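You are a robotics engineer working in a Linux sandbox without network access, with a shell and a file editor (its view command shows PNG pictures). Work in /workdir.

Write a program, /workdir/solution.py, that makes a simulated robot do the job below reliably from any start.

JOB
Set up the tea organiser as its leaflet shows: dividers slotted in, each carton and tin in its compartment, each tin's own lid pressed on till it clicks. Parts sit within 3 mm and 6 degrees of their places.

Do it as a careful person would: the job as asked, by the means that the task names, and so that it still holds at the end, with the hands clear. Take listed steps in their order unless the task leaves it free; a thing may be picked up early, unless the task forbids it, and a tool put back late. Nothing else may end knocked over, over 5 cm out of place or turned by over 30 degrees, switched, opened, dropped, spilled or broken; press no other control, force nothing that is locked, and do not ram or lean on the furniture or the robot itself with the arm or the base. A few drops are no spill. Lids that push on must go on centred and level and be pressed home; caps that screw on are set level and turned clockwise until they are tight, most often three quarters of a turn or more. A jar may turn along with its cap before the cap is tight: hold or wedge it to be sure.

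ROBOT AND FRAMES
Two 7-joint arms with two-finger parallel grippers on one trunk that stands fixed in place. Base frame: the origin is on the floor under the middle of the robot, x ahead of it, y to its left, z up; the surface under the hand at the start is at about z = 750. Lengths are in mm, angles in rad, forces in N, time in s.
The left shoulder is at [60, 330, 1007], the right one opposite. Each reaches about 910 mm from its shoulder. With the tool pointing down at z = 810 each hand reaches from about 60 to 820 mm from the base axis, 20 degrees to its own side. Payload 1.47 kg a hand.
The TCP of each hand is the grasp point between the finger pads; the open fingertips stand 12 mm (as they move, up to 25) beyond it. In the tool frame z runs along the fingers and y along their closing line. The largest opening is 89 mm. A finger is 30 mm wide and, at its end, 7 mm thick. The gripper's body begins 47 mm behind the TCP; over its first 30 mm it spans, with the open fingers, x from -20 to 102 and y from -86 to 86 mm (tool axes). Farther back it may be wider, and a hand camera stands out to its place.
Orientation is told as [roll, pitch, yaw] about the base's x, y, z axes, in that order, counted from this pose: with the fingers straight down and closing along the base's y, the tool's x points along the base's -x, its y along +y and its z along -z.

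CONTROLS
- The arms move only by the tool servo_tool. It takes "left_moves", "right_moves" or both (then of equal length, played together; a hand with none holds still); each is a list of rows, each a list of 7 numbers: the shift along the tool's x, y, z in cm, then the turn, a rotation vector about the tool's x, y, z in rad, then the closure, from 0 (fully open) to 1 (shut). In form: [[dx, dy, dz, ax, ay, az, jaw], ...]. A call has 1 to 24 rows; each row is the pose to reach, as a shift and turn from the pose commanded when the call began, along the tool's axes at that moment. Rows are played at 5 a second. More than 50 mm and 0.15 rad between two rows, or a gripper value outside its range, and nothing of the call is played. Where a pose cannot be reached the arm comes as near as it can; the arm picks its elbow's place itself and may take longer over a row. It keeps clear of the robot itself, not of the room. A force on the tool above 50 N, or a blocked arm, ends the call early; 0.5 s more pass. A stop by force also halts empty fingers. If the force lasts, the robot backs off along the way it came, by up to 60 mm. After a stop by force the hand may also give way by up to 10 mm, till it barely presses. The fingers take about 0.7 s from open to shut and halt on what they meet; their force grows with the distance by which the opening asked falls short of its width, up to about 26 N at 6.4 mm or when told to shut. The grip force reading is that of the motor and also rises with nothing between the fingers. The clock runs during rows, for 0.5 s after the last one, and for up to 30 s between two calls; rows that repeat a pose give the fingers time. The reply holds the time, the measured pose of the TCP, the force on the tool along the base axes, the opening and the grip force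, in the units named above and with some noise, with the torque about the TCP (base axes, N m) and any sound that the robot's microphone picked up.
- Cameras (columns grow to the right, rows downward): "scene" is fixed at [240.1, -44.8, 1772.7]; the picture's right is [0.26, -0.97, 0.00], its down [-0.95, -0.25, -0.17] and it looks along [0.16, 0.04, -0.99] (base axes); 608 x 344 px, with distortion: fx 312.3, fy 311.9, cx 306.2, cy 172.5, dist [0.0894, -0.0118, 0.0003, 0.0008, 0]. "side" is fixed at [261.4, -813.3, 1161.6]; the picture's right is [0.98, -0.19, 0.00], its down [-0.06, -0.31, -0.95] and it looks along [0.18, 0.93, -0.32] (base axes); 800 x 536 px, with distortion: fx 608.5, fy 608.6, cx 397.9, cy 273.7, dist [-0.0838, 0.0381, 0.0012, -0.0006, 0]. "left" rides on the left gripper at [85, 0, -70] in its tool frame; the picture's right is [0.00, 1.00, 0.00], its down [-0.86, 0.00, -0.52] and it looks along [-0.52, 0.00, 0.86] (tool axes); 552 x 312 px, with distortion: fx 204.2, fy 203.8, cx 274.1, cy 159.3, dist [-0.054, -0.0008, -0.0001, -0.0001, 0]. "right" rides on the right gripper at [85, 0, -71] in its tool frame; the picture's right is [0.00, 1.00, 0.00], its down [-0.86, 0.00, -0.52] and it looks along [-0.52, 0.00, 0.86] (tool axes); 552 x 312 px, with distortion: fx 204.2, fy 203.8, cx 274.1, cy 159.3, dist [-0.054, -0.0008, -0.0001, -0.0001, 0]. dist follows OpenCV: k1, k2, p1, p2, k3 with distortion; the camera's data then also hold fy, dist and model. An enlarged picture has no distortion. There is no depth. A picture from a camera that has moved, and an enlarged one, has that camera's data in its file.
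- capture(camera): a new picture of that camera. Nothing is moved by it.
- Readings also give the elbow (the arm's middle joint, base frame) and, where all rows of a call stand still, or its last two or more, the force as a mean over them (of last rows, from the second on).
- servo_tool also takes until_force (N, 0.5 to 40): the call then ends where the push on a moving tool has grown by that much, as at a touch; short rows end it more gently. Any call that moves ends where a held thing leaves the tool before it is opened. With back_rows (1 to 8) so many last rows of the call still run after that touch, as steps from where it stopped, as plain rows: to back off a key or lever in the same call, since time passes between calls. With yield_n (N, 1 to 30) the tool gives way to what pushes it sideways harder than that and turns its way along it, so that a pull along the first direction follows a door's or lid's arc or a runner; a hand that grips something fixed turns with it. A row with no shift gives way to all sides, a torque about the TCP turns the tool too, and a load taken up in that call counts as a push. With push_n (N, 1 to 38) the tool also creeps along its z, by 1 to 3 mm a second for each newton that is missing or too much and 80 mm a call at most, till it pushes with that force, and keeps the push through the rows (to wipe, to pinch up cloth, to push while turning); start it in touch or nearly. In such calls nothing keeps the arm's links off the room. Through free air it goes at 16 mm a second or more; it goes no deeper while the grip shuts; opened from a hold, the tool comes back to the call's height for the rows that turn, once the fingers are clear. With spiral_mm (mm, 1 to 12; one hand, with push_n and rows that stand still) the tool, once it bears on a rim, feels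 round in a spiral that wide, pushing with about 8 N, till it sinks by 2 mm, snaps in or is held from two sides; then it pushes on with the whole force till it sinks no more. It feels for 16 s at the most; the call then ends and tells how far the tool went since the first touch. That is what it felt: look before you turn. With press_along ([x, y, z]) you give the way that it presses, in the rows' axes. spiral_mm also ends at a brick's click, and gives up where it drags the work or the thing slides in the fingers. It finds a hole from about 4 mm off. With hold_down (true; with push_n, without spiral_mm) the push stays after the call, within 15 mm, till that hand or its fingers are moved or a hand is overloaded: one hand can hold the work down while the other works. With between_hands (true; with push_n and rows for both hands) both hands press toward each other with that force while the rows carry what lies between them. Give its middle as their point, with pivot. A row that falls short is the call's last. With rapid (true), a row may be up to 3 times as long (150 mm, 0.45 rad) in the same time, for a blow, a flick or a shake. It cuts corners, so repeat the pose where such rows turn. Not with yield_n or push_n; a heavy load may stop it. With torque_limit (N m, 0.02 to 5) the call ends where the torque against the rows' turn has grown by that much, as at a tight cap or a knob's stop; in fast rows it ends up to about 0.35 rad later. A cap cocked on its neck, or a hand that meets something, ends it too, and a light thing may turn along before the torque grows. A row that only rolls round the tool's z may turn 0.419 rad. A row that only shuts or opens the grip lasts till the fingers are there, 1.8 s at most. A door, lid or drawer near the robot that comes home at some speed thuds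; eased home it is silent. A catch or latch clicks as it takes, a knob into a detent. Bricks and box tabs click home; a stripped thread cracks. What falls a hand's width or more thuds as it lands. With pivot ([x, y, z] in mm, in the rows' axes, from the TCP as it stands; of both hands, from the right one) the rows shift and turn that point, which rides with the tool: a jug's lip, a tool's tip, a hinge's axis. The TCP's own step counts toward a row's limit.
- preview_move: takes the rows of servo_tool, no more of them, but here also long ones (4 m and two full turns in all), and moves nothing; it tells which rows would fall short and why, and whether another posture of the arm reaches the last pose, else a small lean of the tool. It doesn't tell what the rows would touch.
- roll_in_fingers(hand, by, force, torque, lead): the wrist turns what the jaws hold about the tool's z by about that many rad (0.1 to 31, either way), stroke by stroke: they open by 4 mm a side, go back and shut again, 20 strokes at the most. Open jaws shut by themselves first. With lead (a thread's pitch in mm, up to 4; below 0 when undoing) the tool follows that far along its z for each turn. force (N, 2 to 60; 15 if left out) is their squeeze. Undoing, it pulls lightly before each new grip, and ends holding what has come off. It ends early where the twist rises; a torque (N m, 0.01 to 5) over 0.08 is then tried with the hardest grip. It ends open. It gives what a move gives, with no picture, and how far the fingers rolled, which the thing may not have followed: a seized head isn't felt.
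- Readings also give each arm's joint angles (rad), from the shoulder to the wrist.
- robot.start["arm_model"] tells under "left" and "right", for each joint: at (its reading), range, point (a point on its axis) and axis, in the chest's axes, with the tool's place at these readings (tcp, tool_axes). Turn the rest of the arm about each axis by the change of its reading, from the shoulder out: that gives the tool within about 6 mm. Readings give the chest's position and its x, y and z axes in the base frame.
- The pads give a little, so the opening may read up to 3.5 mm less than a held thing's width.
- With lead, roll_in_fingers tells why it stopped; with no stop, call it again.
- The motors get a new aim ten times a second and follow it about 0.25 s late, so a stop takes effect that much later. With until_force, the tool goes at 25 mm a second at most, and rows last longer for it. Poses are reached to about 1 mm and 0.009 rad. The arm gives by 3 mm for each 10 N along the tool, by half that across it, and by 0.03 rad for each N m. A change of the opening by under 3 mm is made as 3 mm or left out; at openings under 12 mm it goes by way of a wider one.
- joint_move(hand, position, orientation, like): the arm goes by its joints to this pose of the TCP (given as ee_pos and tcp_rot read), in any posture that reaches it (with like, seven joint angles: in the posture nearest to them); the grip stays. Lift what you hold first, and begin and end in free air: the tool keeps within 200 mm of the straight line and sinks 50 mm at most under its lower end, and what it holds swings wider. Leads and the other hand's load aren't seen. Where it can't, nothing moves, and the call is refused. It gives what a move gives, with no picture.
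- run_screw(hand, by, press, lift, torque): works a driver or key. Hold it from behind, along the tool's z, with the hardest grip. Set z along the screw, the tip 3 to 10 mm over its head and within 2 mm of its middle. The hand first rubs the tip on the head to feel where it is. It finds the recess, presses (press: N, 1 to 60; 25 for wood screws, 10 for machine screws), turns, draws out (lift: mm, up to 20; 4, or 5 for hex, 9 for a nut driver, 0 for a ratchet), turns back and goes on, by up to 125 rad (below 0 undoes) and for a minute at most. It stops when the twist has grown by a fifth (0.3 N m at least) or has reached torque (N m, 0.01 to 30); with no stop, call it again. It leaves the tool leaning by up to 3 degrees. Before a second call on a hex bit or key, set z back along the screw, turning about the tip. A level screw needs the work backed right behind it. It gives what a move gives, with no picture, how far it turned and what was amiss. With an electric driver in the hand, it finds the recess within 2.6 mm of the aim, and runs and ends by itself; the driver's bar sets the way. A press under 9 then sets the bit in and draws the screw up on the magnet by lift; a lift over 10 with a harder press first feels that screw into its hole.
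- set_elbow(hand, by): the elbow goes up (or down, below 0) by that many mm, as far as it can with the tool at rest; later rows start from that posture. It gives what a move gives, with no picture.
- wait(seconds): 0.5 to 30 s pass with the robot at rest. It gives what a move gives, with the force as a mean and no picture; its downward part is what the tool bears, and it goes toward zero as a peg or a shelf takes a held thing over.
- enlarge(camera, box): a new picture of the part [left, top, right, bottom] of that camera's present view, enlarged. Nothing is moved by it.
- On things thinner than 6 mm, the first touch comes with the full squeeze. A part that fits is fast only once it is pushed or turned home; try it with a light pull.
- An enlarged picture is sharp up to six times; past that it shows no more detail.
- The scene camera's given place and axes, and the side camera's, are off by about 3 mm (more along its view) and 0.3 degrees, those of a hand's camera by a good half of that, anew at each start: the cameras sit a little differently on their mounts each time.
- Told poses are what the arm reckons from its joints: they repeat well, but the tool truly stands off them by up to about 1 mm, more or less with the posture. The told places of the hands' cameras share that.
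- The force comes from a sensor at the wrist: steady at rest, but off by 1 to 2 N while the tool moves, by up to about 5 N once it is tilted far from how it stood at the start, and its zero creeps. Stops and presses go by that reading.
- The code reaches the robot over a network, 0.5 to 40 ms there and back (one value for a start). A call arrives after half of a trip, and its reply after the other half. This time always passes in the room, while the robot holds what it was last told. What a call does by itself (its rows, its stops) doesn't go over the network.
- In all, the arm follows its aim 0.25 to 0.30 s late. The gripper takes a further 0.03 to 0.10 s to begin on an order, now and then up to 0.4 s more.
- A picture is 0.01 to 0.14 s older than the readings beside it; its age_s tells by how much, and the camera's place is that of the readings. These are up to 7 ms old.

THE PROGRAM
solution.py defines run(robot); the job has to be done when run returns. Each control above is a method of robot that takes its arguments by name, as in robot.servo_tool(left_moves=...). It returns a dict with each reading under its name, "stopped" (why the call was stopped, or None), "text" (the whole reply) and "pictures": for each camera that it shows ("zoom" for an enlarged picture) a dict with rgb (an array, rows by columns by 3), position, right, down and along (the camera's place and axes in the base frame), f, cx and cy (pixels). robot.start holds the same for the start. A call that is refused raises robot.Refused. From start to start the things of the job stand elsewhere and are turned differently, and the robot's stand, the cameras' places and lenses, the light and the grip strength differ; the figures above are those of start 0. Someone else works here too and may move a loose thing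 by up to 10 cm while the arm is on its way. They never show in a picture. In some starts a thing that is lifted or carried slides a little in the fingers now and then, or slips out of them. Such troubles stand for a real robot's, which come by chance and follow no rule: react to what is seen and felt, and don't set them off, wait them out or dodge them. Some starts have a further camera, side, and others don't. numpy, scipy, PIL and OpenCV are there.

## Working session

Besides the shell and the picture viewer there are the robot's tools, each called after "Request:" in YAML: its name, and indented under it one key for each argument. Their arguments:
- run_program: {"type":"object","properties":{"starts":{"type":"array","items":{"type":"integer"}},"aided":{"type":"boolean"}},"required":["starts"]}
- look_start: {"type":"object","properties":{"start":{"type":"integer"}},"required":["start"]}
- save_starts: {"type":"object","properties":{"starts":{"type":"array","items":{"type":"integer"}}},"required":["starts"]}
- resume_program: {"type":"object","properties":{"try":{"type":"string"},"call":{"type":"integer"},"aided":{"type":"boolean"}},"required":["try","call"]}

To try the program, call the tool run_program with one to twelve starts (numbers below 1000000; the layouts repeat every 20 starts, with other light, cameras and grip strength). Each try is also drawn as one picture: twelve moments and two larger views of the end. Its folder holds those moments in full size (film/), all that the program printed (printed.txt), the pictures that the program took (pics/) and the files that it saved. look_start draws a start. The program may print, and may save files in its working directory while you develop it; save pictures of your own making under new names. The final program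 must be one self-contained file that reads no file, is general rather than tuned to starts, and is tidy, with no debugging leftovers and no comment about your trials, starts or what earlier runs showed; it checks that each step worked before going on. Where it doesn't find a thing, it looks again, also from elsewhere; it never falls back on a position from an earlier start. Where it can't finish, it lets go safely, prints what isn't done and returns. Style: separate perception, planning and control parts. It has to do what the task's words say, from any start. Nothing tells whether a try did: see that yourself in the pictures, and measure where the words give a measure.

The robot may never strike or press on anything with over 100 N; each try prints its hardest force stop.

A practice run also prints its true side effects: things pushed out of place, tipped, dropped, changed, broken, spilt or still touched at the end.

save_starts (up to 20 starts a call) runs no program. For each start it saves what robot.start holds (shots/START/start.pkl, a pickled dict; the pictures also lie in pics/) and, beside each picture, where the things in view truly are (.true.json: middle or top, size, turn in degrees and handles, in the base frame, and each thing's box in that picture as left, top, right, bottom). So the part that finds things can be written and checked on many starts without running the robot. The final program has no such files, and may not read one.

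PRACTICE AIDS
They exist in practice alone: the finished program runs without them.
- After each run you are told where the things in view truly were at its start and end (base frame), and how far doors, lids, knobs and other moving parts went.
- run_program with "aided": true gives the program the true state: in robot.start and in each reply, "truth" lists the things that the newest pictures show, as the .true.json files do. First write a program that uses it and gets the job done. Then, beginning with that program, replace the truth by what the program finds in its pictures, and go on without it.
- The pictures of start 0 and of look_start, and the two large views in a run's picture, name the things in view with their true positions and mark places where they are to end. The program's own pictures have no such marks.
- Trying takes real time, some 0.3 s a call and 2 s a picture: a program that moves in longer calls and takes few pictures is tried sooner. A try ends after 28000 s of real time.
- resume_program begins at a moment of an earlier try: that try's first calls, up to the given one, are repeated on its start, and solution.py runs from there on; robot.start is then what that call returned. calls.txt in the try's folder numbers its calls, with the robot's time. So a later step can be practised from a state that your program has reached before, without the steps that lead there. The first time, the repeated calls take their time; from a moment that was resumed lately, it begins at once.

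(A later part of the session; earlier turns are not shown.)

Request:
run_program:
  starts: [0,7]
  aided: true

```text
start 0: the program ran to its end; ended at 128 s after 109 calls; force stops 0; side effects: none; picture: runs/007_start0/film.png
truly, at the start (base frame, mm): tea organiser middle [472.0, -23.0, 771.0], turned -98.0 degrees; long divider middle [348.0, -39.0, 772.0], turned -89.0 degrees; short divider middle [278.0, -40.0, 772.0], turned -89.0 degrees; short divider middle [313.0, -39.0, 772.0], turned -89.0 degrees; red tea tin middle [396.0, -194.0, 783.0], turned -86.0 degrees; green tea tin middle [315.0, -190.0, 783.0], turned -168.0 degrees; blue tea tin middle [541.0, -197.0, 783.0], turned -113.0 degrees; sugar carton middle [502.0, 164.0, 794.0], turned -9.0 degrees; stirrer carton middle [625.0, 188.0, 806.0], turned 51.0 degrees; sweetener carton middle [382.0, 199.0, 784.0], turned 140.0 degrees; red tin lid middle [647.0, 96.0, 755.0], turned 58.0 degrees; green tin lid middle [636.0, -85.0, 755.0], turned -6.0 degrees; blue tin lid middle [650.0, -4.0, 755.0], turned 99.0 degrees; large paper cup middle [343.0, 340.0, 796.0], turned -43.0 degrees; medium paper cup middle [503.0, 315.0, 789.0], turned -70.0 degrees; small paper cup middle [610.0, 290.0, 780.0], turned 98.0 degrees
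truly, at the end (base frame, mm): tea organiser middle [472.0, -23.0, 771.0], turned -98.0 degrees; long divider middle [348.0, -39.0, 772.0], turned -89.0 degrees; short divider middle [278.0, -40.0, 772.0], turned -89.0 degrees; short divider middle [313.0, -39.0, 772.0], turned -89.0 degrees; red tea tin middle [396.0, -194.0, 783.0], turned -86.0 degrees; green tea tin middle [315.0, -190.0, 783.0], turned -168.0 degrees; blue tea tin middle [541.0, -197.0, 783.0], turned -113.0 degrees; sugar carton middle [502.0, 164.0, 794.0], turned -9.0 degrees; stirrer carton middle [625.0, 188.0, 806.0], turned 51.0 degrees; sweetener carton middle [382.0, 199.0, 784.0], turned 140.0 degrees; red tin lid middle [647.0, 96.0, 755.0], turned 58.0 degrees; green tin lid middle [636.0, -85.0, 755.0], turned -6.0 degrees; blue tin lid middle [650.0, -4.0, 755.0], turned 99.0 degrees; small paper cup middle [338.0, 460.0, 780.0], turned -43.0 degrees; large paper cup middle [343.0, 340.0, 796.0], turned -43.0 degrees; medium paper cup middle [463.0, 410.0, 789.0], turned -43.0 degrees
2] -1.5669900000283337
2 [ 0.501  0.215  0.154  1.981 -0.047  0.949 -0.897] [469.4 -22.7 898.2] -1.5669900000283337
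3 [ 0.499  0.215  0.155  1.983 -0.047  0.949 -0.906] [469.4 -22.7 898.2] -1.5589900000283337
4 [ 0.499  0.215  0.155  1.983 -0.047  0.949 -0.906] [469.4 -22.7 898.2] -1.5589900000283337
5 [ 0.499  0.215  0.155  1.983 -0.047  0.949 -0.906] [469.4 -22.7 898.2] -1.5589900000283337
6 [ 0.499  0.215  0.155  1.983 -0.047  0.949 -0.906] [469.4 -22.7 898.2] -1.5589900000283337
7 [ 0.499  0.215  0.155  1.983 -0.047  0.949 -0.906] [469.4 -22.7 898.2] -1.5589900000283337
8 [ 0.499  0.215  0.155  1.983 -0.047  0.949 -0.906] [469.4 -22.7 898.2] -1.5589900000283337
9 [ 0.499  0.215  0.155  1.983 -0.047  0.949 -0.915] [469.4 -22.7 898.2] -1.5499900000283338
10 [ 0.499  0.215  0.155  1.983 -0.047  0.949 -0.915] [469.4 -22.7 898.2] -1.5499900000283338
11 [ 0.499  0.215  0.155  1.983 -0.047  0.949 -0.915] [469.4 -22.7 898.2] -1.5499900000283338
12 [ 0.499  0.215  0.155  1.983 -0.047  0.949 -0.915] [469.4 -22.7 898.2] -1.5499900000283338
13 [ 0.499  0.215  0.155  1.983 -0.047  0.949 -0.915] [469.4 -22.7 898.2] -1.5499900000283338
0 [ 0.499  0.215  0.155  1.981 -0.047  0.949 -0.901] [469.4 -22.7 898.2] -1.5619900000283335
1 [ 0.499  0.215  0.155  1.981 -0.047  0.949 -0.901] [469.4 -22.7 898.2] -1.5619900000283335
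2 [ 0.499  0.215  0.155  1.981 -0.047  0.949 -0.901] [469.4 -22.7 898.2] -1.5619900000283335
3 [ 0.499  0.218  0.155  1.977 -0.047  0.951 -0.902] [470.6 -22.6 898.2] -1.5619900000283335
4 [ 0.499  0.218  0.155  1.977 -0.047  0.951 -0.902] [470.6 -22.6 898.2] -1.5619900000283335
5 [ 0.499  0.218  0.155  1.977 -0.047  0.951 -0.902] [470.6 -22.6 898.2] -1.5619900000283335
6 [ 0.499  0.218  0.155  1.977 -0.047  0.951 -0.902] [470.6 -22.6 898.2] -1.5619900000283335
7 [ 0.497  0.22   0.154  1.976 -0.047  0.951 -0.904] [471.5 -23.1 898.2] -1.5619900000283335
8 [ 0.497  0.22   0.154  1.976 -0.047  0.951 -0.904] [471.5 -23.  898.3] -1.5619900000283335
9 [ 0.497  0.22   0.154  1.976 -0.047  0.951 -0.904] [471.5 -23.  898.2] -1.5619900000283335
10 [ 0.497  0.22   0.154  1.976 -0.047  0.951 -0.904] [471.5 -23.  898.2] -1.5619900000283335
11 [ 0.497  0.22   0.154  1.976 -0.047  0.951 -0.904] [471.5 -23.  898.2] -1.5619900000283335
12 [ 0.497  0.223  0.154  1.972 -0.047  0.953 -0.904] [472.5 -22.8 898.3] -1.5619900000283335
13 [ 0.497  0.223  0.154  1.972 -0.047  0.953 -0.904] [472.4 -22.8 898.3] -1.5619900000283335
[ 0.367 -0.229 -0.194  2.011 -0.045  1.353  1.758]

start 7: the program ran to its end; ended at 85 s after 43 calls; force stops 0; side effects: none; picture: runs/007_start7/film.png
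truly, at the start (base frame, mm): tea organiser middle [536.0, -36.0, 771.0], turned -98.0 degrees; long divider middle [414.0, 21.0, 772.0], turned -93.0 degrees; short divider middle [344.0, 25.0, 772.0], turned -93.0 degrees; short divider middle [379.0, 23.0, 772.0], turned -93.0 degrees; red tea tin middle [459.0, -199.0, 783.0], turned -9.0 degrees; green tea tin middle [373.0, -177.0, 783.0], turned -72.0 degrees; blue tea tin middle [697.0, -250.0, 783.0], turned 23.0 degrees; sugar carton middle [695.0, 130.0, 794.0], turned 142.0 degrees; stirrer carton middle [613.0, 123.0, 806.0], turned -92.0 degrees; sweetener carton middle [377.0, 231.0, 784.0], turned 61.0 degrees; red tin lid middle [511.0, 139.0, 755.0], turned -141.0 degrees; green tin lid middle [706.0, -83.0, 755.0], turned -82.0 degrees; blue tin lid middle [679.0, -5.0, 755.0], turned -89.0 degrees; large paper cup middle [393.0, 340.0, 796.0], turned -43.0 degrees; divider stand middle [379.0, 23.0, 757.0], turned -93.0 degrees; medium paper cup middle [553.0, 315.0, 789.0], turned -70.0 degrees
truly, at the end (base frame, mm): tea organiser middle [536.0, -36.0, 771.0], turned -98.0 degrees; long divider middle [414.0, 21.0, 772.0], turned -93.0 degrees; short divider middle [344.0, 25.0, 772.0], turned -93.0 degrees; short divider middle [379.0, 23.0, 772.0], turned -93.0 degrees; red tea tin middle [459.0, -199.0, 783.0], turned -9.0 degrees; green tea tin middle [373.0, -177.0, 783.0], turned -72.0 degrees; blue tea tin middle [697.0, -250.0, 783.0], turned 23.0 degrees; sugar carton middle [695.0, 130.0, 794.0], turned 142.0 degrees; stirrer carton middle [613.0, 123.0, 806.0], turned -92.0 degrees; sweetener carton middle [377.0, 231.0, 784.0], turned 61.0 degrees; red tin lid middle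 [511.0, 139.0, 755.0], turned -141.0 degrees; green tin lid middle [706.0, -83.0, 755.0], turned -82.0 degrees; blue tin lid middle [679.0, -5.0, 755.0], turned -89.0 degrees; small paper cup middle [388.0, 460.0, 780.0], turned -43.0 degrees; large paper cup middle [393.0, 340.0, 796.0], turned -43.0 degrees; large paper cup middle [393.0, 595.0, 783.0], turned 47.0 degrees
[ 0.419 -0.232 -0.241  2.009 -0.054  1.356  1.766]
[ 0.545 -0.237 -0.354  2.004 -0.08   1.358  1.789]
```

```bash
cd /workdir; ls runs; cat runs/*_start0/printed.txt | tail -30
```

```text
002_start0
002_start12
003_start12
004_start0
005_start0
007_start0
007_start7
[ 0.229 -0.218 -0.073  2.005 -0.017  1.361  1.728]
0 [ 0.501  0.215  0.154  1.981 -0.047  0.949 -0.897] [469.4 -22.7 898.2] -1.5669900000283337
1 [ 0.501  0.215  0.154  1.981 -0.047  0.949 -0.897] [469.4 -22.7 898.2] -1.5669900000283337
2 [ 0.501  0.215  0.154  1.981 -0.047  0.949 -0.897] [469.4 -22.7 898.2] -1.5669900000283337
3 [ 0.499  0.215  0.155  1.983 -0.047  0.949 -0.906] [469.4 -22.7 898.2] -1.5589900000283337
4 [ 0.499  0.215  0.155  1.983 -0.047  0.949 -0.906] [469.4 -22.7 898.2] -1.5589900000283337
5 [ 0.499  0.215  0.155  1.983 -0.047  0.949 -0.906] [469.4 -22.7 898.2] -1.5589900000283337
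6 [ 0.499  0.215  0.155  1.983 -0.047  0.949 -0.906] [469.4 -22.7 898.2] -1.5589900000283337
7 [ 0.499  0.215  0.155  1.983 -0.047  0.949 -0.906] [469.4 -22.7 898.2] -1.5589900000283337
8 [ 0.499  0.215  0.155  1.983 -0.047  0.949 -0.906] [469.4 -22.7 898.2] -1.5589900000283337
9 [ 0.499  0.215  0.155  1.983 -0.047  0.949 -0.915] [469.4 -22.7 898.2] -1.5499900000283338
10 [ 0.499  0.215  0.155  1.983 -0.047  0.949 -0.915] [469.4 -22.7 898.2] -1.5499900000283338
11 [ 0.499  0.215  0.155  1.983 -0.047  0.949 -0.915] [469.4 -22.7 898.2] -1.5499900000283338
12 [ 0.499  0.215  0.155  1.983 -0.047  0.949 -0.915] [469.4 -22.7 898.2] -1.5499900000283338
13 [ 0.499  0.215  0.155  1.983 -0.047  0.949 -0.915] [469.4 -22.7 898.2] -1.5499900000283338
0 [ 0.499  0.215  0.155  1.981 -0.047  0.949 -0.901] [469.4 -22.7 898.2] -1.5619900000283335
1 [ 0.499  0.215  0.155  1.981 -0.047  0.949 -0.901] [469.4 -22.7 898.2] -1.5619900000283335
2 [ 0.499  0.215  0.155  1.981 -0.047  0.949 -0.901] [469.4 -22.7 898.2] -1.5619900000283335
3 [ 0.499  0.218  0.155  1.977 -0.047  0.951 -0.902] [470.6 -22.6 898.2] -1.5619900000283335
4 [ 0.499  0.218  0.155  1.977 -0.047  0.951 -0.902] [470.6 -22.6 898.2] -1.5619900000283335
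5 [ 0.499  0.218  0.155  1.977 -0.047  0.951 -0.902] [470.6 -22.6 898.2] -1.5619900000283335
6 [ 0.499  0.218  0.155  1.977 -0.047  0.951 -0.902] [470.6 -22.6 898.2] -1.5619900000283335
7 [ 0.497  0.22   0.154  1.976 -0.047  0.951 -0.904] [471.5 -23.1 898.2] -1.5619900000283335
8 [ 0.497  0.22   0.154  1.976 -0.047  0.951 -0.904] [471.5 -23.  898.3] -1.5619900000283335
9 [ 0.497  0.22   0.154  1.976 -0.047  0.951 -0.904] [471.5 -23.  898.2] -1.5619900000283335
10 [ 0.497  0.22   0.154  1.976 -0.047  0.951 -0.904] [471.5 -23.  898.2] -1.5619900000283335
11 [ 0.497  0.22   0.154  1.976 -0.047  0.951 -0.904] [471.5 -23.  898.2] -1.5619900000283335
12 [ 0.497  0.223  0.154  1.972 -0.047  0.953 -0.904] [472.5 -22.8 898.3] -1.5619900000283335
13 [ 0.497  0.223  0.154  1.972 -0.047  0.953 -0.904] [472.4 -22.8 898.3] -1.5619900000283335
[ 0.367 -0.229 -0.194  2.011 -0.045  1.353  1.758]
```

```bash
cd /workdir && ls -la . src tools runs && wc -l src/*.py tools/*.py
```

```text
.:
total 68
drwxr-xr-x  8 agent agent  4096 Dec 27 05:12 .
drwxr-xr-x 22 root  root   4096 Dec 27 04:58 ..
drwxr-xr-x  2 agent agent  4096 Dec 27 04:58 pics
drwxr-xr-x  9 agent agent  4096 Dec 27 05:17 runs
drwxr-xr-x 42 agent agent  4096 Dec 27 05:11 shots
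-rw-r--r--  1 agent agent 36510 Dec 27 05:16 solution.py
drwxr-xr-x  2 agent agent  4096 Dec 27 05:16 src
drwxr-xr-x  3 agent agent  4096 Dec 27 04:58 start0
drwxr-xr-x  2 agent agent  4096 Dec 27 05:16 tools

runs:
total 36
drwxr-xr-x 9 agent agent 4096 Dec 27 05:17 .
drwxr-xr-x 8 agent agent 4096 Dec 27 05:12 ..
drwxr-xr-x 4 agent agent 4096 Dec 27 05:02 002_start0
drwxr-xr-x 4 agent agent 4096 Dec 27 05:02 002_start12
drwxr-xr-x 3 agent agent 4096 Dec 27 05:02 003_start12
drwxr-xr-x 4 agent agent 4096 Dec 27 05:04 004_start0
drwxr-xr-x 4 agent agent 4096 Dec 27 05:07 005_start0
drwxr-xr-x 4 agent agent 4096 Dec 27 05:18 007_start0
drwxr-xr-x 4 agent agent 4096 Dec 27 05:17 007_start7

src:
total 52
drwxr-xr-x 2 agent agent  4096 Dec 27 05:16 .
drwxr-xr-x 8 agent agent  4096 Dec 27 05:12 ..
-rw-r--r-- 1 agent agent  4530 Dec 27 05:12 a_geometry.py
-rw-r--r-- 1 agent agent  6048 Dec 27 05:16 b_models.py
-rw-r--r-- 1 agent agent 17484 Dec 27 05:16 c_perception.py
-rw-r--r-- 1 agent agent  1548 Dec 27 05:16 d_planning.py
-rw-r--r-- 1 agent agent  3589 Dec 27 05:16 e_control.py

tools:
total 36
drwxr-xr-x 2 agent agent 4096 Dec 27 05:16 .
drwxr-xr-x 8 agent agent 4096 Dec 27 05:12 ..
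-rw-r--r-- 1 agent agent  347 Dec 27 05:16 build.py
-rw-r--r-- 1 agent agent  372 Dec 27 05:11 data.py
-rw-r--r-- 1 agent agent 4485 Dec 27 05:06 explib.py
-rw-r--r-- 1 agent agent  612 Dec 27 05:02 mont.py
-rw-r--r-- 1 agent agent 1510 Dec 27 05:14 t_search.py
-rw-r--r-- 1 agent agent 3401 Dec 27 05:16 x_collect.py
  135 src/a_geometry.py
  137 src/b_models.py
  335 src/c_perception.py
   34 src/d_planning.py
   75 src/e_control.py
    7 tools/build.py
    8 tools/data.py
   74 tools/explib.py
   12 tools/mont.py
   27 tools/t_search.py
   49 tools/x_collect.py
  893 total
```

```bash
cd /workdir && cat src/a_geometry.py src/b_models.py
```

```text
"""Sets up the tea organiser as its leaflet shows.

Order of work: long divider, short dividers, cartons, tins, lids.  Lengths are in mm, angles in
rad, forces in N.  The file has these parts: geometry, models, perception, planning, control, job.
"""
from dataclasses import dataclass, field

import cv2
import numpy as np
from scipy import ndimage
from scipy.spatial.transform import Rotation

# ======================================================================================
# Geometry
# ======================================================================================

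UP = np.array([0.0, 0.0, 1.0])


def turn(rotvec):
    return Rotation.from_rotvec(rotvec).as_matrix()


def wrap(angle, period=2 * np.pi):
    return (angle + period / 2) % period - period / 2


class Pose:
    """A rigid frame: origin p and axes R (as columns)."""

    def __init__(self, p=(0, 0, 0), R=np.eye(3)):
        self.p, self.R = np.array(p, float), np.array(R, float)

    @staticmethod
    def level(x, y, z, yaw=0.0):
        return Pose((x, y, z), turn(UP * yaw))

    def __matmul__(self, other):
        if isinstance(other, Pose):
            return Pose(self.p + self.R @ other.p, self.R @ other.R)
        return np.asarray(other, float) @ self.R.T + self.p

    def inverse(self):
        return Pose(-self.R.T @ self.p, self.R.T)

    def shifted(self, by):
        return Pose(self.p + by, self.R)

    def at_height(self, z):
        return Pose((*self.p[:2], z), self.R)

    def nudged(self, twist):
        """Shifted and turned along its own axes."""
        return self @ Pose(twist[:3], turn(twist[3:]))

    def twist_to(self, other):
        step = self.inverse() @ other
        return np.r_[step.p, Rotation.from_matrix(step.R).as_rotvec()]

    @property
    def yaw(self):
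        return np.arctan2(-self.R[0, 1], self.R[1, 1])

    @property
    def tilt(self):
        return np.arccos(min(1.0, abs(self.R[2, 2])))


class Solid:
    """A convex body, the meet of the half spaces normal . x < offset."""

    def __init__(self, normals, offsets):
        self.normals, self.offsets = np.array(normals, float), np.array(offsets, float)

    @staticmethod
    def box(low, high):
        return Solid(np.vstack([np.eye(3), -np.eye(3)]), np.r_[high, np.negative(low)])

    @staticmethod
    def cylinder(radius, bottom, top):
        return Solid(np.vstack([circle(1, 0, 32), UP, -UP]), np.r_[[radius] * 32, top, -bottom])

    def placed(self, pose, margin=0.0):
        normals = self.normals @ pose.R.T
        return Solid(normals, self.offsets + normals @ pose.p + margin)

    def distance(self, points):
        return (points @ self.normals.T - self.offsets).max(axis=-1)

    def hides(self, eye, points):
        """Whether the sight lines from the eye to the points pass through the body."""
        start = self.normals @ eye - self.offsets
        rate = points @ self.normals.T - self.offsets - start
        crossing = -start / np.where(rate == 0, 1e-9, rate)
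        enter = np.where(rate < 0, crossing, 0).max(axis=-1)
        leave = np.where(rate >= 0, crossing, 1).min(axis=-1)
        return enter < leave


def circle(radius, z, count):
    angles = np.arange(count) * 2 * np.pi / count
    return np.c_[radius * np.cos(angles), radius * np.sin(angles), np.full(count, z)]


def line_edge(a, b, spacing=5.0):
    """Samples of a straight edge, as rows of point and tangent, keeping off its two ends."""
    a, b = np.array(a, float), np.array(b, float)
    length = np.linalg.norm(b - a)
    count = max(1, int(length / spacing))
    points = a + np.outer((np.arange(count) + 0.5) / count, b - a)
    return np.c_[points, np.tile((b - a) / length, (count, 1))]


def loop_edge(corners, spacing=5.0):
    pairs = zip(corners, np.roll(corners, -1, axis=0))
    return np.vstack([line_edge(a, b, spacing) for a, b in pairs])


def rectangle(half_x, half_y, z):
    return np.array([(half_x, half_y, z), (-half_x, half_y, z),
                     (-half_x, -half_y, z), (half_x, -half_y, z)], float)


def circle_edge(radius, z, count=48):
    return np.c_[circle(radius, z, count), np.cross(UP, circle(1, 0, count))]


def box_edges(half_x, half_y, height, spacing=5.0):
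    foot, top = rectangle(half_x, half_y, 0), rectangle(half_x, half_y, height)
    uprights = [line_edge(a, b, spacing) for a, b in zip(foot, top)]
    return np.vstack([loop_edge(foot, spacing), loop_edge(top, spacing), *uprights])


def grid(*axes):
    return np.stack(np.meshgrid(*axes, indexing='ij'), axis=-1)
from a_geometry import *
# ======================================================================================
# Models: the kit, the leaflet's plan and the hand
# ======================================================================================

TABLE = 750.0
FLOOR, RIM = 6.0, 42.0        # heights of the organiser's floor and rim
PITCH = 65.0                  # from one compartment to the next
STAND_FLOOR, STAND_PITCH = 4.0, 35.0
LID_SEAT = 58.0               # height of a closed lid's lower edge on its tin


@dataclass(eq=False)
class Shape:
    """A part's form.  Its origin is the middle of its underside, z is up, -y is its front."""
    kind: str
    size: tuple
    solids: list
    edges: np.ndarray
    symmetry: float           # the least turn that leaves the form as it was; 0 if it is round
    barrel: tuple = None      # radius, bottom and top of a round wall

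    def outline(self, eye):
        """The edges that a picture taken from the eye (in the part's frame) can show."""
        if self.barrel is None:
            return self.edges
        radius, bottom, top = self.barrel
        spread = np.arccos(radius / max(np.hypot(*eye[:2]), radius))
        sides = []
        for angle in np.arctan2(eye[1], eye[0]) + np.array([-spread, spread]):
            x, y = radius * np.cos(angle), radius * np.sin(angle)
            sides.append(line_edge((x, y, bottom), (x, y, top), 3.0))
        return np.vstack([self.edges, *sides])


def organiser_shape():
    outer, inner, half_groove, depth = np.array([103, 70.5]), np.array([95, 62.5]), 3.1, 3.7
    solids = [Solid.box((*-outer, 0), (*outer, FLOOR))]
    edges = [box_edges(*outer, RIM)]
    for quarter in range(4):
        wall = Pose.level(0, 0, 0, quarter * np.pi / 2)
        face, half = np.roll(inner, quarter)
        solids.append(Solid.box((face, -half - 8, 0), (face + 8, half + 8, RIM)).placed(wall))
        grooves = [-PITCH / 2, PITCH / 2] if quarter % 2 else [0.0]
        stops = [-half, *(g + side * half_groove for g in grooves for side in (-1, 1)), half]
        lines = [((face, a, RIM), (face, b, RIM)) for a, b in zip(stops[::2], stops[1::2])]
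        for y in stops[1:-1]:
            lines += [((face, y, RIM), (face + depth, y, RIM)), ((face, y, 18), (face, y, RIM))]
        edges += [line_edge(wall @ a, wall @ b) for a, b in lines]
    return Shape('organiser', (*2 * outer, RIM), solids, np.vstack(edges), np.pi)


def block_shape(kind, length, width, height, spacing):
    solid = Solid.box((-length / 2, -width / 2, 0), (length / 2, width / 2, height))
    edges = box_edges(length / 2, width / 2, height, spacing)
    return Shape(kind, (length, width, height), [solid], edges, np.pi / (2 if length == width else 1))


def divider_shape(length):
    shape = block_shape('divider', length, 5.0, 36.0, 4.0)
    ends = [line_edge((x, -1.8, 36), (x, 1.8, 36), 0.7) for x in (-length / 2, length / 2)]
    shape.edges = np.vstack([shape.edges, *ends])
    return shape


def tin_shape():
    solids = [Solid.cylinder(26.0, 0, 58.0), Solid.cylinder(24.4, 58.0, 66.0)]
    edges = np.vstack([circle_edge(26.0, 0), circle_edge(26.0, 58.0), circle_edge(24.4, 65.5)])
    return Shape('tin', (52.0, 52.0, 66.0), solids, edges, 0.0, (26.0, 0, 58.0))


def lid_shape():
    edges = np.vstack([circle_edge(27.0, 0), circle_edge(26.0, 9.0)])
    return Shape('lid', (55.0, 55.0, 10.0), [Solid.cylinder(26.0, 0, 9.0)], edges, 0.0)


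@dataclass(eq=False)
class Part:
    name: str
    shape: Shape
    colour: str
    place: Pose = None        # where the leaflet puts it, in the organiser's frame
    pose: Pose = None         # where it was last seen, in the base frame
    done: bool = False

    def solids(self, margin=0.0):
        return [solid.placed(self.pose, margin) for solid in self.shape.solids]


def leaflet_steps():
    """The leaflet's steps, each a list of parts.  The tins' row is the one by the name plate."""
    def cell(column, row, z=FLOOR):
        return Pose.level(column * PITCH, row * PITCH / 2, z)

    cartons = (('sweetener', 'yellow', 68.0, 1), ('sugar', 'white', 88.0, -1),
               ('stirrer', 'black', 112.0, 0))
    teas = (('green', 0), ('red', -1), ('blue', 1))
    return [
        [Part('long divider', divider_shape(196.0), 'pine', cell(0, 0))],
        [Part(f'{name} short divider', divider_shape(131.0), 'pine',
              Pose.level(side * PITCH / 2, 0, FLOOR, np.pi / 2))
         for name, side in (('left', -1), ('right', 1))],
        [Part(f'{name} carton', block_shape('carton', 52.0, 52.0, height, 4.0), colour, cell(column, 1))
         for name, colour, height, column in cartons],
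        [Part(f'{colour} tin', tin_shape(), colour, cell(column, -1)) for colour, column in teas],
        [Part(f'{colour} lid', lid_shape(), colour, cell(column, -1, FLOOR + LID_SEAT))
         for colour, column in teas],
    ]


FULL_OPENING = 89.0
POINTING_DOWN = np.diag([-1.0, 1.0, -1.0])


def tool_pose(x, y, z, yaw):
    """The tool pointing down.  At yaw 0 its camera is on the robot's side."""
    return Pose((x, y, z), turn(UP * yaw) @ POINTING_DOWN)


def fingertip(opening):
    """How far the fingertips stand beyond the TCP: the fingers swing on 55 mm links."""
    return np.sqrt(55.0 ** 2 - (opening / 2 - 9.0) ** 2) - 29.5


def hand_boxes(opening, camera=True):
    """The hand's bulk as boxes (low and high corner) in the tool frame."""
    pad, tip = opening / 2, fingertip(opening)
    boxes = [((-22, -55, -77), (22, 55, -47)), ((-38, -58, -150), (38, 58, -77))]
    if camera:
        boxes += [((68, -16, -100), (108, 16, -62)), ((38, -8, -135), (75, 8, -90))]
    finger = [((-15.5, pad, tip - 40), (15.5, pad + 7, tip)),
              ((-8, pad, tip - 40), (8, pad + 11, tip - 14)),
              ((-15, pad - 8, tip - 52), (15, pad + 22, tip - 40)),
              ((-15, 0, -80), (15, pad + 42, tip - 52))]
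    for (x0, y0, z0), (x1, y1, z1) in finger:
        boxes += [((x0, y0, z0), (x1, y1, z1)), ((x0, -y1, z0), (x1, -y0, z1))]
    return np.array(boxes, float)
```

```bash
cd /workdir && cat src/c_perception.py
```

```text
from b_models import *
# ======================================================================================
# Perception
# ======================================================================================

WORK_AREA = np.array([(170.0, -440.0), (820.0, 420.0)])
STANDING = np.array([30, 30, 1.0, 0.002, 0.002, 0.5])     # how far a fit may stray from its guess
TABLE_TINT = np.array([0.09, -0.26])                      # log of red/green and blue/green


def ramp(value, low, high):
    return np.clip((value - low) / (high - low), 0, 1)


def colour_match(colour, tone):
    """From 0 to 1, how well tones (redness, blueness, lightness against the table's) fit a colour."""
    red, blue, light = np.moveaxis(tone, -1, 0)
    neutral = ramp(np.hypot(red + 0.06, blue - 0.24), 0.22, 0.14)
    rules = {
        'red': lambda: ramp(red, 0.3, 0.42) * ramp(blue, -0.3, -0.2),
        'green': lambda: ramp(red, -0.15, -0.25) * ramp(blue, -0.02, -0.12),
        'blue': lambda: ramp(blue, 0.34, 0.42) * ramp(red, -0.1, -0.17),
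        'yellow': lambda: ramp(blue, -0.35, -0.5) * ramp(abs(red - 0.12), 0.22, 0.14),
        'white': lambda: ramp(np.hypot(red + 0.05, blue - 0.2), 0.2, 0.13) * ramp(light, -0.8, -0.5),
        'black': lambda: neutral * ramp(light, -0.4, -0.55),
        'neutral': lambda: neutral,
        'walnut': lambda: ramp(red, 0.1, 0.16) * ramp(light, 0.0, -0.15) * ramp(blue, -0.5, -0.35),
        'pine': lambda: ramp(red, 0.02, 0.06) * ramp(blue, -0.5, -0.35),
        'table': lambda: ramp(np.hypot(red, blue * 0.7), 0.11, 0.07) * ramp(light, -0.9, -0.7),
        'mat': lambda: ramp(np.hypot(red + 0.3, blue - 0.1), 0.14, 0.09) * ramp(light, -0.9, -0.7),
    }
    return rules[colour]()


class View:
    """One picture with its camera.  Blockers are bodies in front of the scene, such as the hand."""

    def __init__(self, picture, correction=np.zeros(6), blockers=(), table_tone=None):
        axes = np.column_stack([picture['right'], picture['down'], picture['along']])
        self.told = Pose(picture['position'], Rotation.from_matrix(axes).as_matrix())
        self.camera = self.told.nudged(correction)
        self.focal = np.array([picture['f'], picture.get('fy', picture['f'])])
        self.centre = np.array([picture['cx'], picture['cy']])
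        self.radial = np.asarray(picture.get('dist', (0.0, 0.0)))[:2]
        self.rgb = np.asarray(picture['rgb'], np.float32)
        self.size = np.array(self.rgb.shape[1::-1])
        self.blockers = list(blockers)
        self.table_tone = table_tone
        self._cache = {}

    def project(self, points, camera=None):
        camera = camera or self.camera
        local = (points - camera.p) @ camera.R
        flat = local[..., :2] / np.maximum(local[..., 2:], 1e-3)
        r2 = np.minimum((flat ** 2).sum(axis=-1, keepdims=True), 4.0)
        return self.centre + self.focal * flat * (1 + self.radial[0] * r2 + self.radial[1] * r2 ** 2)

    def pixels_per_mm(self, point):
        return self.focal[0] / max(30.0, (point - self.camera.p) @ self.camera.R[:, 2])

    def contains(self, pixels, margin=2):
        return ((pixels >= margin) & (pixels <= self.size - 1 - margin)).all(axis=-1)

    def sees(self, points, solids=()):
        seen = self.contains(self.project(points), 4)
        for solid in (*self.blockers, *solids):
            seen[seen] = ~solid.hides(self.camera.p, points[seen])
        return seen

    @staticmethod
    def sample(image, pixels):
        table = pixels.reshape(len(pixels), -1, 2).astype(np.float32)
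        values = cv2.remap(image, table, None, cv2.INTER_LINEAR, borderMode=cv2.BORDER_REPLICATE)
        return values.reshape(pixels.shape[:-1] + image.shape[2:])

    def cached(self, key, make):
        if key not in self._cache:
            self._cache[key] = make()
        return self._cache[key]

    def raw_tone(self):
        red, green, blue = np.log(cv2.GaussianBlur(self.rgb, (0, 0), 0.8) + 2).transpose(2, 0, 1)
        return np.dstack([red - green, blue - green, np.maximum(np.maximum(red, blue), green)])

    def measure_table_tone(self):
        """The commonest table-like tone of the work area, which takes out the camera's cast."""
        spots = grid(np.arange(280, 680, 6.0), np.arange(-230, 280, 6.0), [TABLE]).reshape(-1, 3)
        tones = self.sample(self.raw_tone(), self.project(spots[self.sees(spots)]))
        tones = tones[tones[:, 2] > np.percentile(tones[:, 2], 45)]
        tint = TABLE_TINT
        for radius in (0.16, 0.1, 0.06, 0.05):
            gaps = np.linalg.norm(tones[:, :2] - tint, axis=1)
            near = tones[gaps <= max(radius, gaps.min())]
            tint = np.median(near[:, :2], axis=0)
        return np.array([*tint, np.median(near[:, 2]) - max(tint[0], 0)], np.float32)

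    def mask(self, colour):
        tone = self.cached('tone', lambda: self.raw_tone() - self.table_tone)
        return self.cached(colour, lambda: colour_match(colour, tone).astype(np.float32))

    def silhouette(self, solids):
        """Which pixels the solids cover."""
        coarse = grid(np.arange(0, self.size[1] + 3, 3.0), np.arange(0, self.size[0] + 3, 3.0))
        bent = flat = (coarse[..., ::-1] - self.centre) / self.focal
        for _ in range(5):
            r2 = (flat ** 2).sum(axis=-1, keepdims=True)
            flat = bent / (1 + self.radial[0] * r2 + self.radial[1] * r2 ** 2)
        far = self.camera @ (2000 * np.dstack([flat, np.ones(flat.shape[:2])]))
        covered = np.zeros(far.shape[:2], bool)
        for solid in solids:
            covered |= solid.hides(self.camera.p, far)
        return cv2.resize(covered.astype(np.float32), None, fx=3, fy=3, interpolation=cv2.INTER_NEAREST)

    def clear(self, pixels):
        """Whether the pixels show the scene, being in the picture and not behind a blocker."""
        blocked = self.cached('blocked', lambda: self.silhouette(self.blockers))
        return self.contains(pixels) & (self.sample(blocked, pixels) < 0.5)

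    def edge_field(self, blur):
        """The direction of edges as a doubled angle, about equally strong for all clear edges."""
        def make():
            smooth = np.log(cv2.GaussianBlur(self.rgb, (0, 0), max(0.7, 0.6 * blur)) + 20)
            dy, dx = np.gradient(smooth, axis=(0, 1))
            xx, yy, xy = (dx * dx).sum(axis=2), (dy * dy).sum(axis=2), (dx * dy).sum(axis=2)
            floor = (0.07 / max(1.0, 0.6 * blur)) ** 2
            return cv2.GaussianBlur(np.dstack([xx - yy, 2 * xy]) / (xx + yy + floor)[..., None],
                                    (0, 0), 0.6 * blur)
        return self.cached(('edges', blur), make)


def frame_around(view, pixels):
    """The box of the view's picture to enlarge so that it shows the pixels."""
    low, high = np.maximum(pixels.min(axis=0), 0), np.minimum(pixels.max(axis=0), view.size)
    size = view.size * np.clip(((high - low) / view.size).max(), 1 / 6, 1.0)
    corner = np.clip((low + high - size) / 2, 0, view.size - size)
    return [int(v) for v in (*corner, *(corner + size))]


# ---- Fitting a shape's edges to pictures ---------------------------------------------

@dataclass
class Fit:
    pose: Pose
    support: float            # the share of the edges in sight that the pictures bear out
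    count: int                # how many edge samples were in sight


def visible_edges(view, shape, pose, solids):
    """The shape's edge samples in sight (own frame), their pixels and their normals in the picture."""
    edges = shape.outline(pose.inverse() @ view.camera.p)
    own = [solid.placed(pose, -0.25) for solid in shape.solids]
    edges = edges[view.sees(pose @ edges[:, :3], [*own, *solids])]
    pixels = view.project(pose @ edges[:, :3])
    run = view.project(pose @ (edges[:, :3] + 0.5 * edges[:, 3:])) - pixels
    run /= np.linalg.norm(run, axis=1, keepdims=True) + 1e-9
    return edges[:, :3], pixels, np.c_[-run[:, 1], run[:, 0]]


def nearest_edges(view, pixels, normals, reach):
    """The offset along each normal to the likeliest edge within reach, and that edge's strength."""
    steps = np.arange(-np.ceil(reach) - 2, np.ceil(reach) + 2.1, 0.5)
    runs = np.c_[normals[:, 1], -normals[:, 0]]
    taps = (pixels[:, None, None] + normals[:, None, None] * steps[:, None, None]
            + runs[:, None, None] * np.arange(-2, 2.1)[:, None])
    profile = view.sample(view.rgb, taps).mean(axis=2)
    slope = 2 * ndimage.gaussian_filter1d(profile, 1.3, axis=1, order=1, mode='nearest')
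    slope = np.linalg.norm(slope, axis=2)
    strength = slope / (profile.mean(axis=2) + 30)
    peaks = (slope == ndimage.maximum_filter1d(slope, 3, axis=1)) & (abs(steps) <= reach + 0.25)
    merit = np.sqrt(strength) * peaks * np.exp(-0.5 * (steps / reach) ** 2)
    rows, best = np.arange(len(pixels)), np.clip(merit.argmax(axis=1), 1, len(steps) - 2)
    before, at, after = (slope[rows, best + k] for k in (-1, 0, 1))
    fraction = np.clip(0.5 * (before - after) / np.minimum(before - 2 * at + after, -1e-6), -1, 1)
    return steps[best] + 0.5 * fraction, (strength * peaks)[rows, best]


def edge_equations(view, shape, pose, solids, reach_mm):
    """Weighted linear equations for twists of the part and of the camera, and which edges agree."""
    points, pixels, normals = visible_edges(view, shape, pose, solids)
    if len(points) == 0:
        return np.zeros((0, 12)), np.zeros(0), np.zeros(0, bool)
    scale = view.pixels_per_mm(pose.p + UP * shape.size[2] / 2)
    reach = max(1.5, reach_mm * scale)
    offsets, strength = nearest_edges(view, pixels, normals, reach)
    columns = []
    for k, twist in enumerate(np.tile(np.diag([0.01] * 3 + [1e-4] * 3), (2, 1))):
        moved = (view.project(pose.nudged(twist) @ points) if k < 6
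                 else view.project(pose @ points, view.camera.nudged(twist)))
        columns.append(((moved - pixels) * normals).sum(axis=1) / twist.max())
    weights = np.sqrt(ramp(strength, 0.015, 0.08) / (1 + (offsets / (0.35 * reach)) ** 2))
    agreeing = (strength > 0.025) & (abs(offsets) < max(1.0, 0.5 * scale))
    return np.column_stack(columns) * weights[:, None], offsets * weights, agreeing


def refine(shape, guess, views, solids=(), freedom=STANDING, reaches=(2.5, 1.5, 1.0, 0.6, 0.6)):
    """Moves the guess until the shape's edges lie on the pictures' edges."""
    pose = guess
    for reach in reaches:
        found = [edge_equations(view, shape, pose, solids, reach) for view in views]
        slopes, offsets, agreeing = (np.concatenate(column) for column in zip(*found))
        system = np.vstack([slopes[:, :6], np.diag(1 / freedom)])
        wanted = np.r_[offsets, -guess.twist_to(pose) / freedom]
        pose = pose.nudged(np.linalg.lstsq(system, wanted, rcond=None)[0])
    return Fit(pose, agreeing.mean() if len(agreeing) else 0.0, len(agreeing))


def best_of(shape, poses, shifts, views, solids, step):
    """Of the poses, each tried at every shift, the one whose edges best meet those in the pictures."""
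    best_score, best = -np.inf, poses[0]
    for pose in poses:
        scores, count = np.zeros(len(shifts)), 20
        for view in views:
            points, _, normals = visible_edges(view, shape, pose, solids)
            if len(points) == 0:
                continue
            blur = 2.0 ** np.round(np.log2(np.clip(0.7 * step * view.pixels_per_mm(pose.p), 1, 8)))
            doubled = np.c_[normals[:, 0] ** 2 - normals[:, 1] ** 2, 2 * normals.prod(axis=1)]
            pixels = view.project(pose @ points + shifts[:, None])
            scores += (view.sample(view.edge_field(blur), pixels) * doubled).sum(axis=(1, 2))
            count += len(points)
        if scores.max() / count > best_score:
            best_score, best = scores.max() / count, pose.shifted(shifts[scores.argmax()])
    return best


def locate(shape, guess, views, solids=(), reach=8.0, swing=0.05, freedom=STANDING):
    """Finds a part that stands within reach (mm) and swing (rad) of the guess."""
    step = max(1.5, reach / 6)
    span = np.arange(-np.ceil(reach / step), np.ceil(reach / step) + 0.5) * step
    turns = int(np.ceil(swing * shape.size[0] / 2 / step)) if shape.symmetry else 0
    poses = [Pose(guess.p, turn(UP * angle) @ guess.R)
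             for angle in np.linspace(-swing, swing, 2 * turns + 1) * bool(turns)]
    start = best_of(shape, poses, grid(span, span, [0.0]).reshape(-1, 3), views, solids, step)
    return refine(shape, start, views, solids, freedom)


def calibrate(shape, pose, views, solids):
    """The error of a hand camera's told mounting, from views of one part with the wrist turned."""
    freedom = np.array([30, 30, 0.05, 0.002, 0.002, 0.5, 1.0, 1.0, 1.5, 0.002, 0.002, 0.002])
    guess, correction = pose, np.zeros(6)
    sightings = [locate(shape, pose, [view], solids).pose for view in views]
    for reach in (1.5, 1.0, 1.0, 0.6, 0.6):
        system = [np.diag(1 / freedom)]
        wanted = [-np.r_[guess.twist_to(pose), correction] / freedom]
        for view, seen in zip(views, sightings or [pose] * len(views)):
            slopes, offsets, _ = edge_equations(view, shape, seen, solids, reach)
            system.append(slopes)
            wanted.append(offsets + slopes[:, :6] @ pose.twist_to(seen))
        step = np.linalg.lstsq(np.vstack(system), np.concatenate(wanted), rcond=None)[0]
        pose, correction, sightings = pose.nudged(step[:6]), correction + step[6:], None
        for view in views:
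            view.camera = view.told.nudged(correction)
    return correction, refine(shape, pose, views, solids, reaches=(0.6,))


# ---- Searching the table ---------------------------------------------------------------

def plan_view(views, image_of, xs, ys, z):
    """What the views show, on average, at a level plane; and whether any of them shows it."""
    spots = grid(xs, ys, [z])[:, :, 0]
    total, count = np.zeros(spots.shape[:2]), np.zeros(spots.shape[:2])
    for view in views:
        pixels = view.project(spots)
        clear = view.clear(pixels)
        total += view.sample(image_of(view), pixels) * clear
        count += clear
    return (total / np.maximum(count, 1)).astype(np.float32), count > 0


def footprint_kernel(shape, yaw, cell):
    """A filter that answers to the shape's footprint with a clear margin around it."""
    half = np.array(shape.size[:2]) / 2
    span = np.arange(-(np.hypot(*half) + 14) // cell, (np.hypot(*half) + 14) // cell + 2)
    span = (span - span.mean()) * cell
    local = grid(span, span) @ turn(UP * yaw)[:2, :2]
    outside = (abs(local) - half).max(axis=2) if shape.symmetry else np.linalg.norm(local, axis=2) - half[0]
    core, margin = outside < -2, (outside > 3) & (outside < 14)
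    return (core / core.sum() - margin / margin.sum()).astype(np.float32)


def proposals(shape, colour, views, area, count, base=TABLE):
    """The likeliest poses of a part in the area: where its colour fills its form at every height."""
    cell = 4.0
    reach = np.hypot(*shape.size[:2]) / 2 + 14
    xs, ys = (np.arange(low - reach, high + reach, cell) for low, high in area.T)

    def surface(view):
        if shape.kind == 'tin':
            return view.cached(('tin', colour), lambda: np.maximum(view.mask(colour), view.mask('neutral')))
        return view.mask(colour)

    levels = base + shape.size[2] * np.array([0.1, 0.5, 0.95])
    filled = np.min([plan_view(views, surface, xs, ys, z)[0] for z in levels], axis=0)
    yaws = np.arange(0, shape.symmetry, 12 / shape.size[0]) if shape.symmetry else [0.0]
    scores = np.array([cv2.filter2D(filled, -1, footprint_kernel(shape, yaw, cell)) for yaw in yaws])
    score = scores.max(axis=0)
    if shape.kind == 'tin':
        wall = plan_view(views, lambda view: view.mask(colour), xs, ys, levels[0])[0]
        score *= ramp(ndimage.uniform_filter(wall, 11), 0.0, 0.25)
    spots = grid(xs, ys)
    score *= ((spots >= area[0]) & (spots <= area[1])).all(axis=2)
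    poses = []
    while len(poses) < count and score.max() > 0.1:
        i, j = np.unravel_index(score.argmax(), score.shape)
        poses.append(Pose.level(xs[i], ys[j], base, yaws[scores[:, i, j].argmax()]))
        score[np.linalg.norm(spots - spots[i, j], axis=2) < 28] = 0
    return poses


def colour_share(shape, colour, pose, views, solids=()):
    """The share of the part's surface in sight that has its colour (of a tin: its wall's)."""
    length, width, height = shape.size
    if shape.kind == 'tin':
        points = np.vstack([circle(26.0, z, 24) for z in (6, 14, 52)])
    else:
        inset = np.linspace(-0.3, 0.3, 5)
        points = grid(inset * length, inset * width, [height]).reshape(-1, 3)
    own = [solid.placed(pose, -0.25) for solid in shape.solids]
    values = [np.zeros(1)]
    for view in views:
        seen = (pose @ points)[view.sees(pose @ points, [*own, *solids])]
        if len(seen):
            values.append(view.sample(view.mask(colour), view.project(seen)))
    return np.concatenate(values).mean()


def search(shape, colour, views, area, solids=(), tries=3):
    """The best fit of a part anywhere in the area, or None."""
    fits = []
    for guess in proposals(shape, colour, views, area, tries):
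        fit = locate(shape, guess, views, solids, reach=14.0, swing=24 / shape.size[0])
        share = colour_share(shape, colour, fit.pose, views, solids)
        fits.append((fit.support * min(1.0, share / 0.5), fit))
    merit, fit = max(fits, key=lambda item: item[0], default=(0.0, None))
    return fit if merit > 0.0 else None
```

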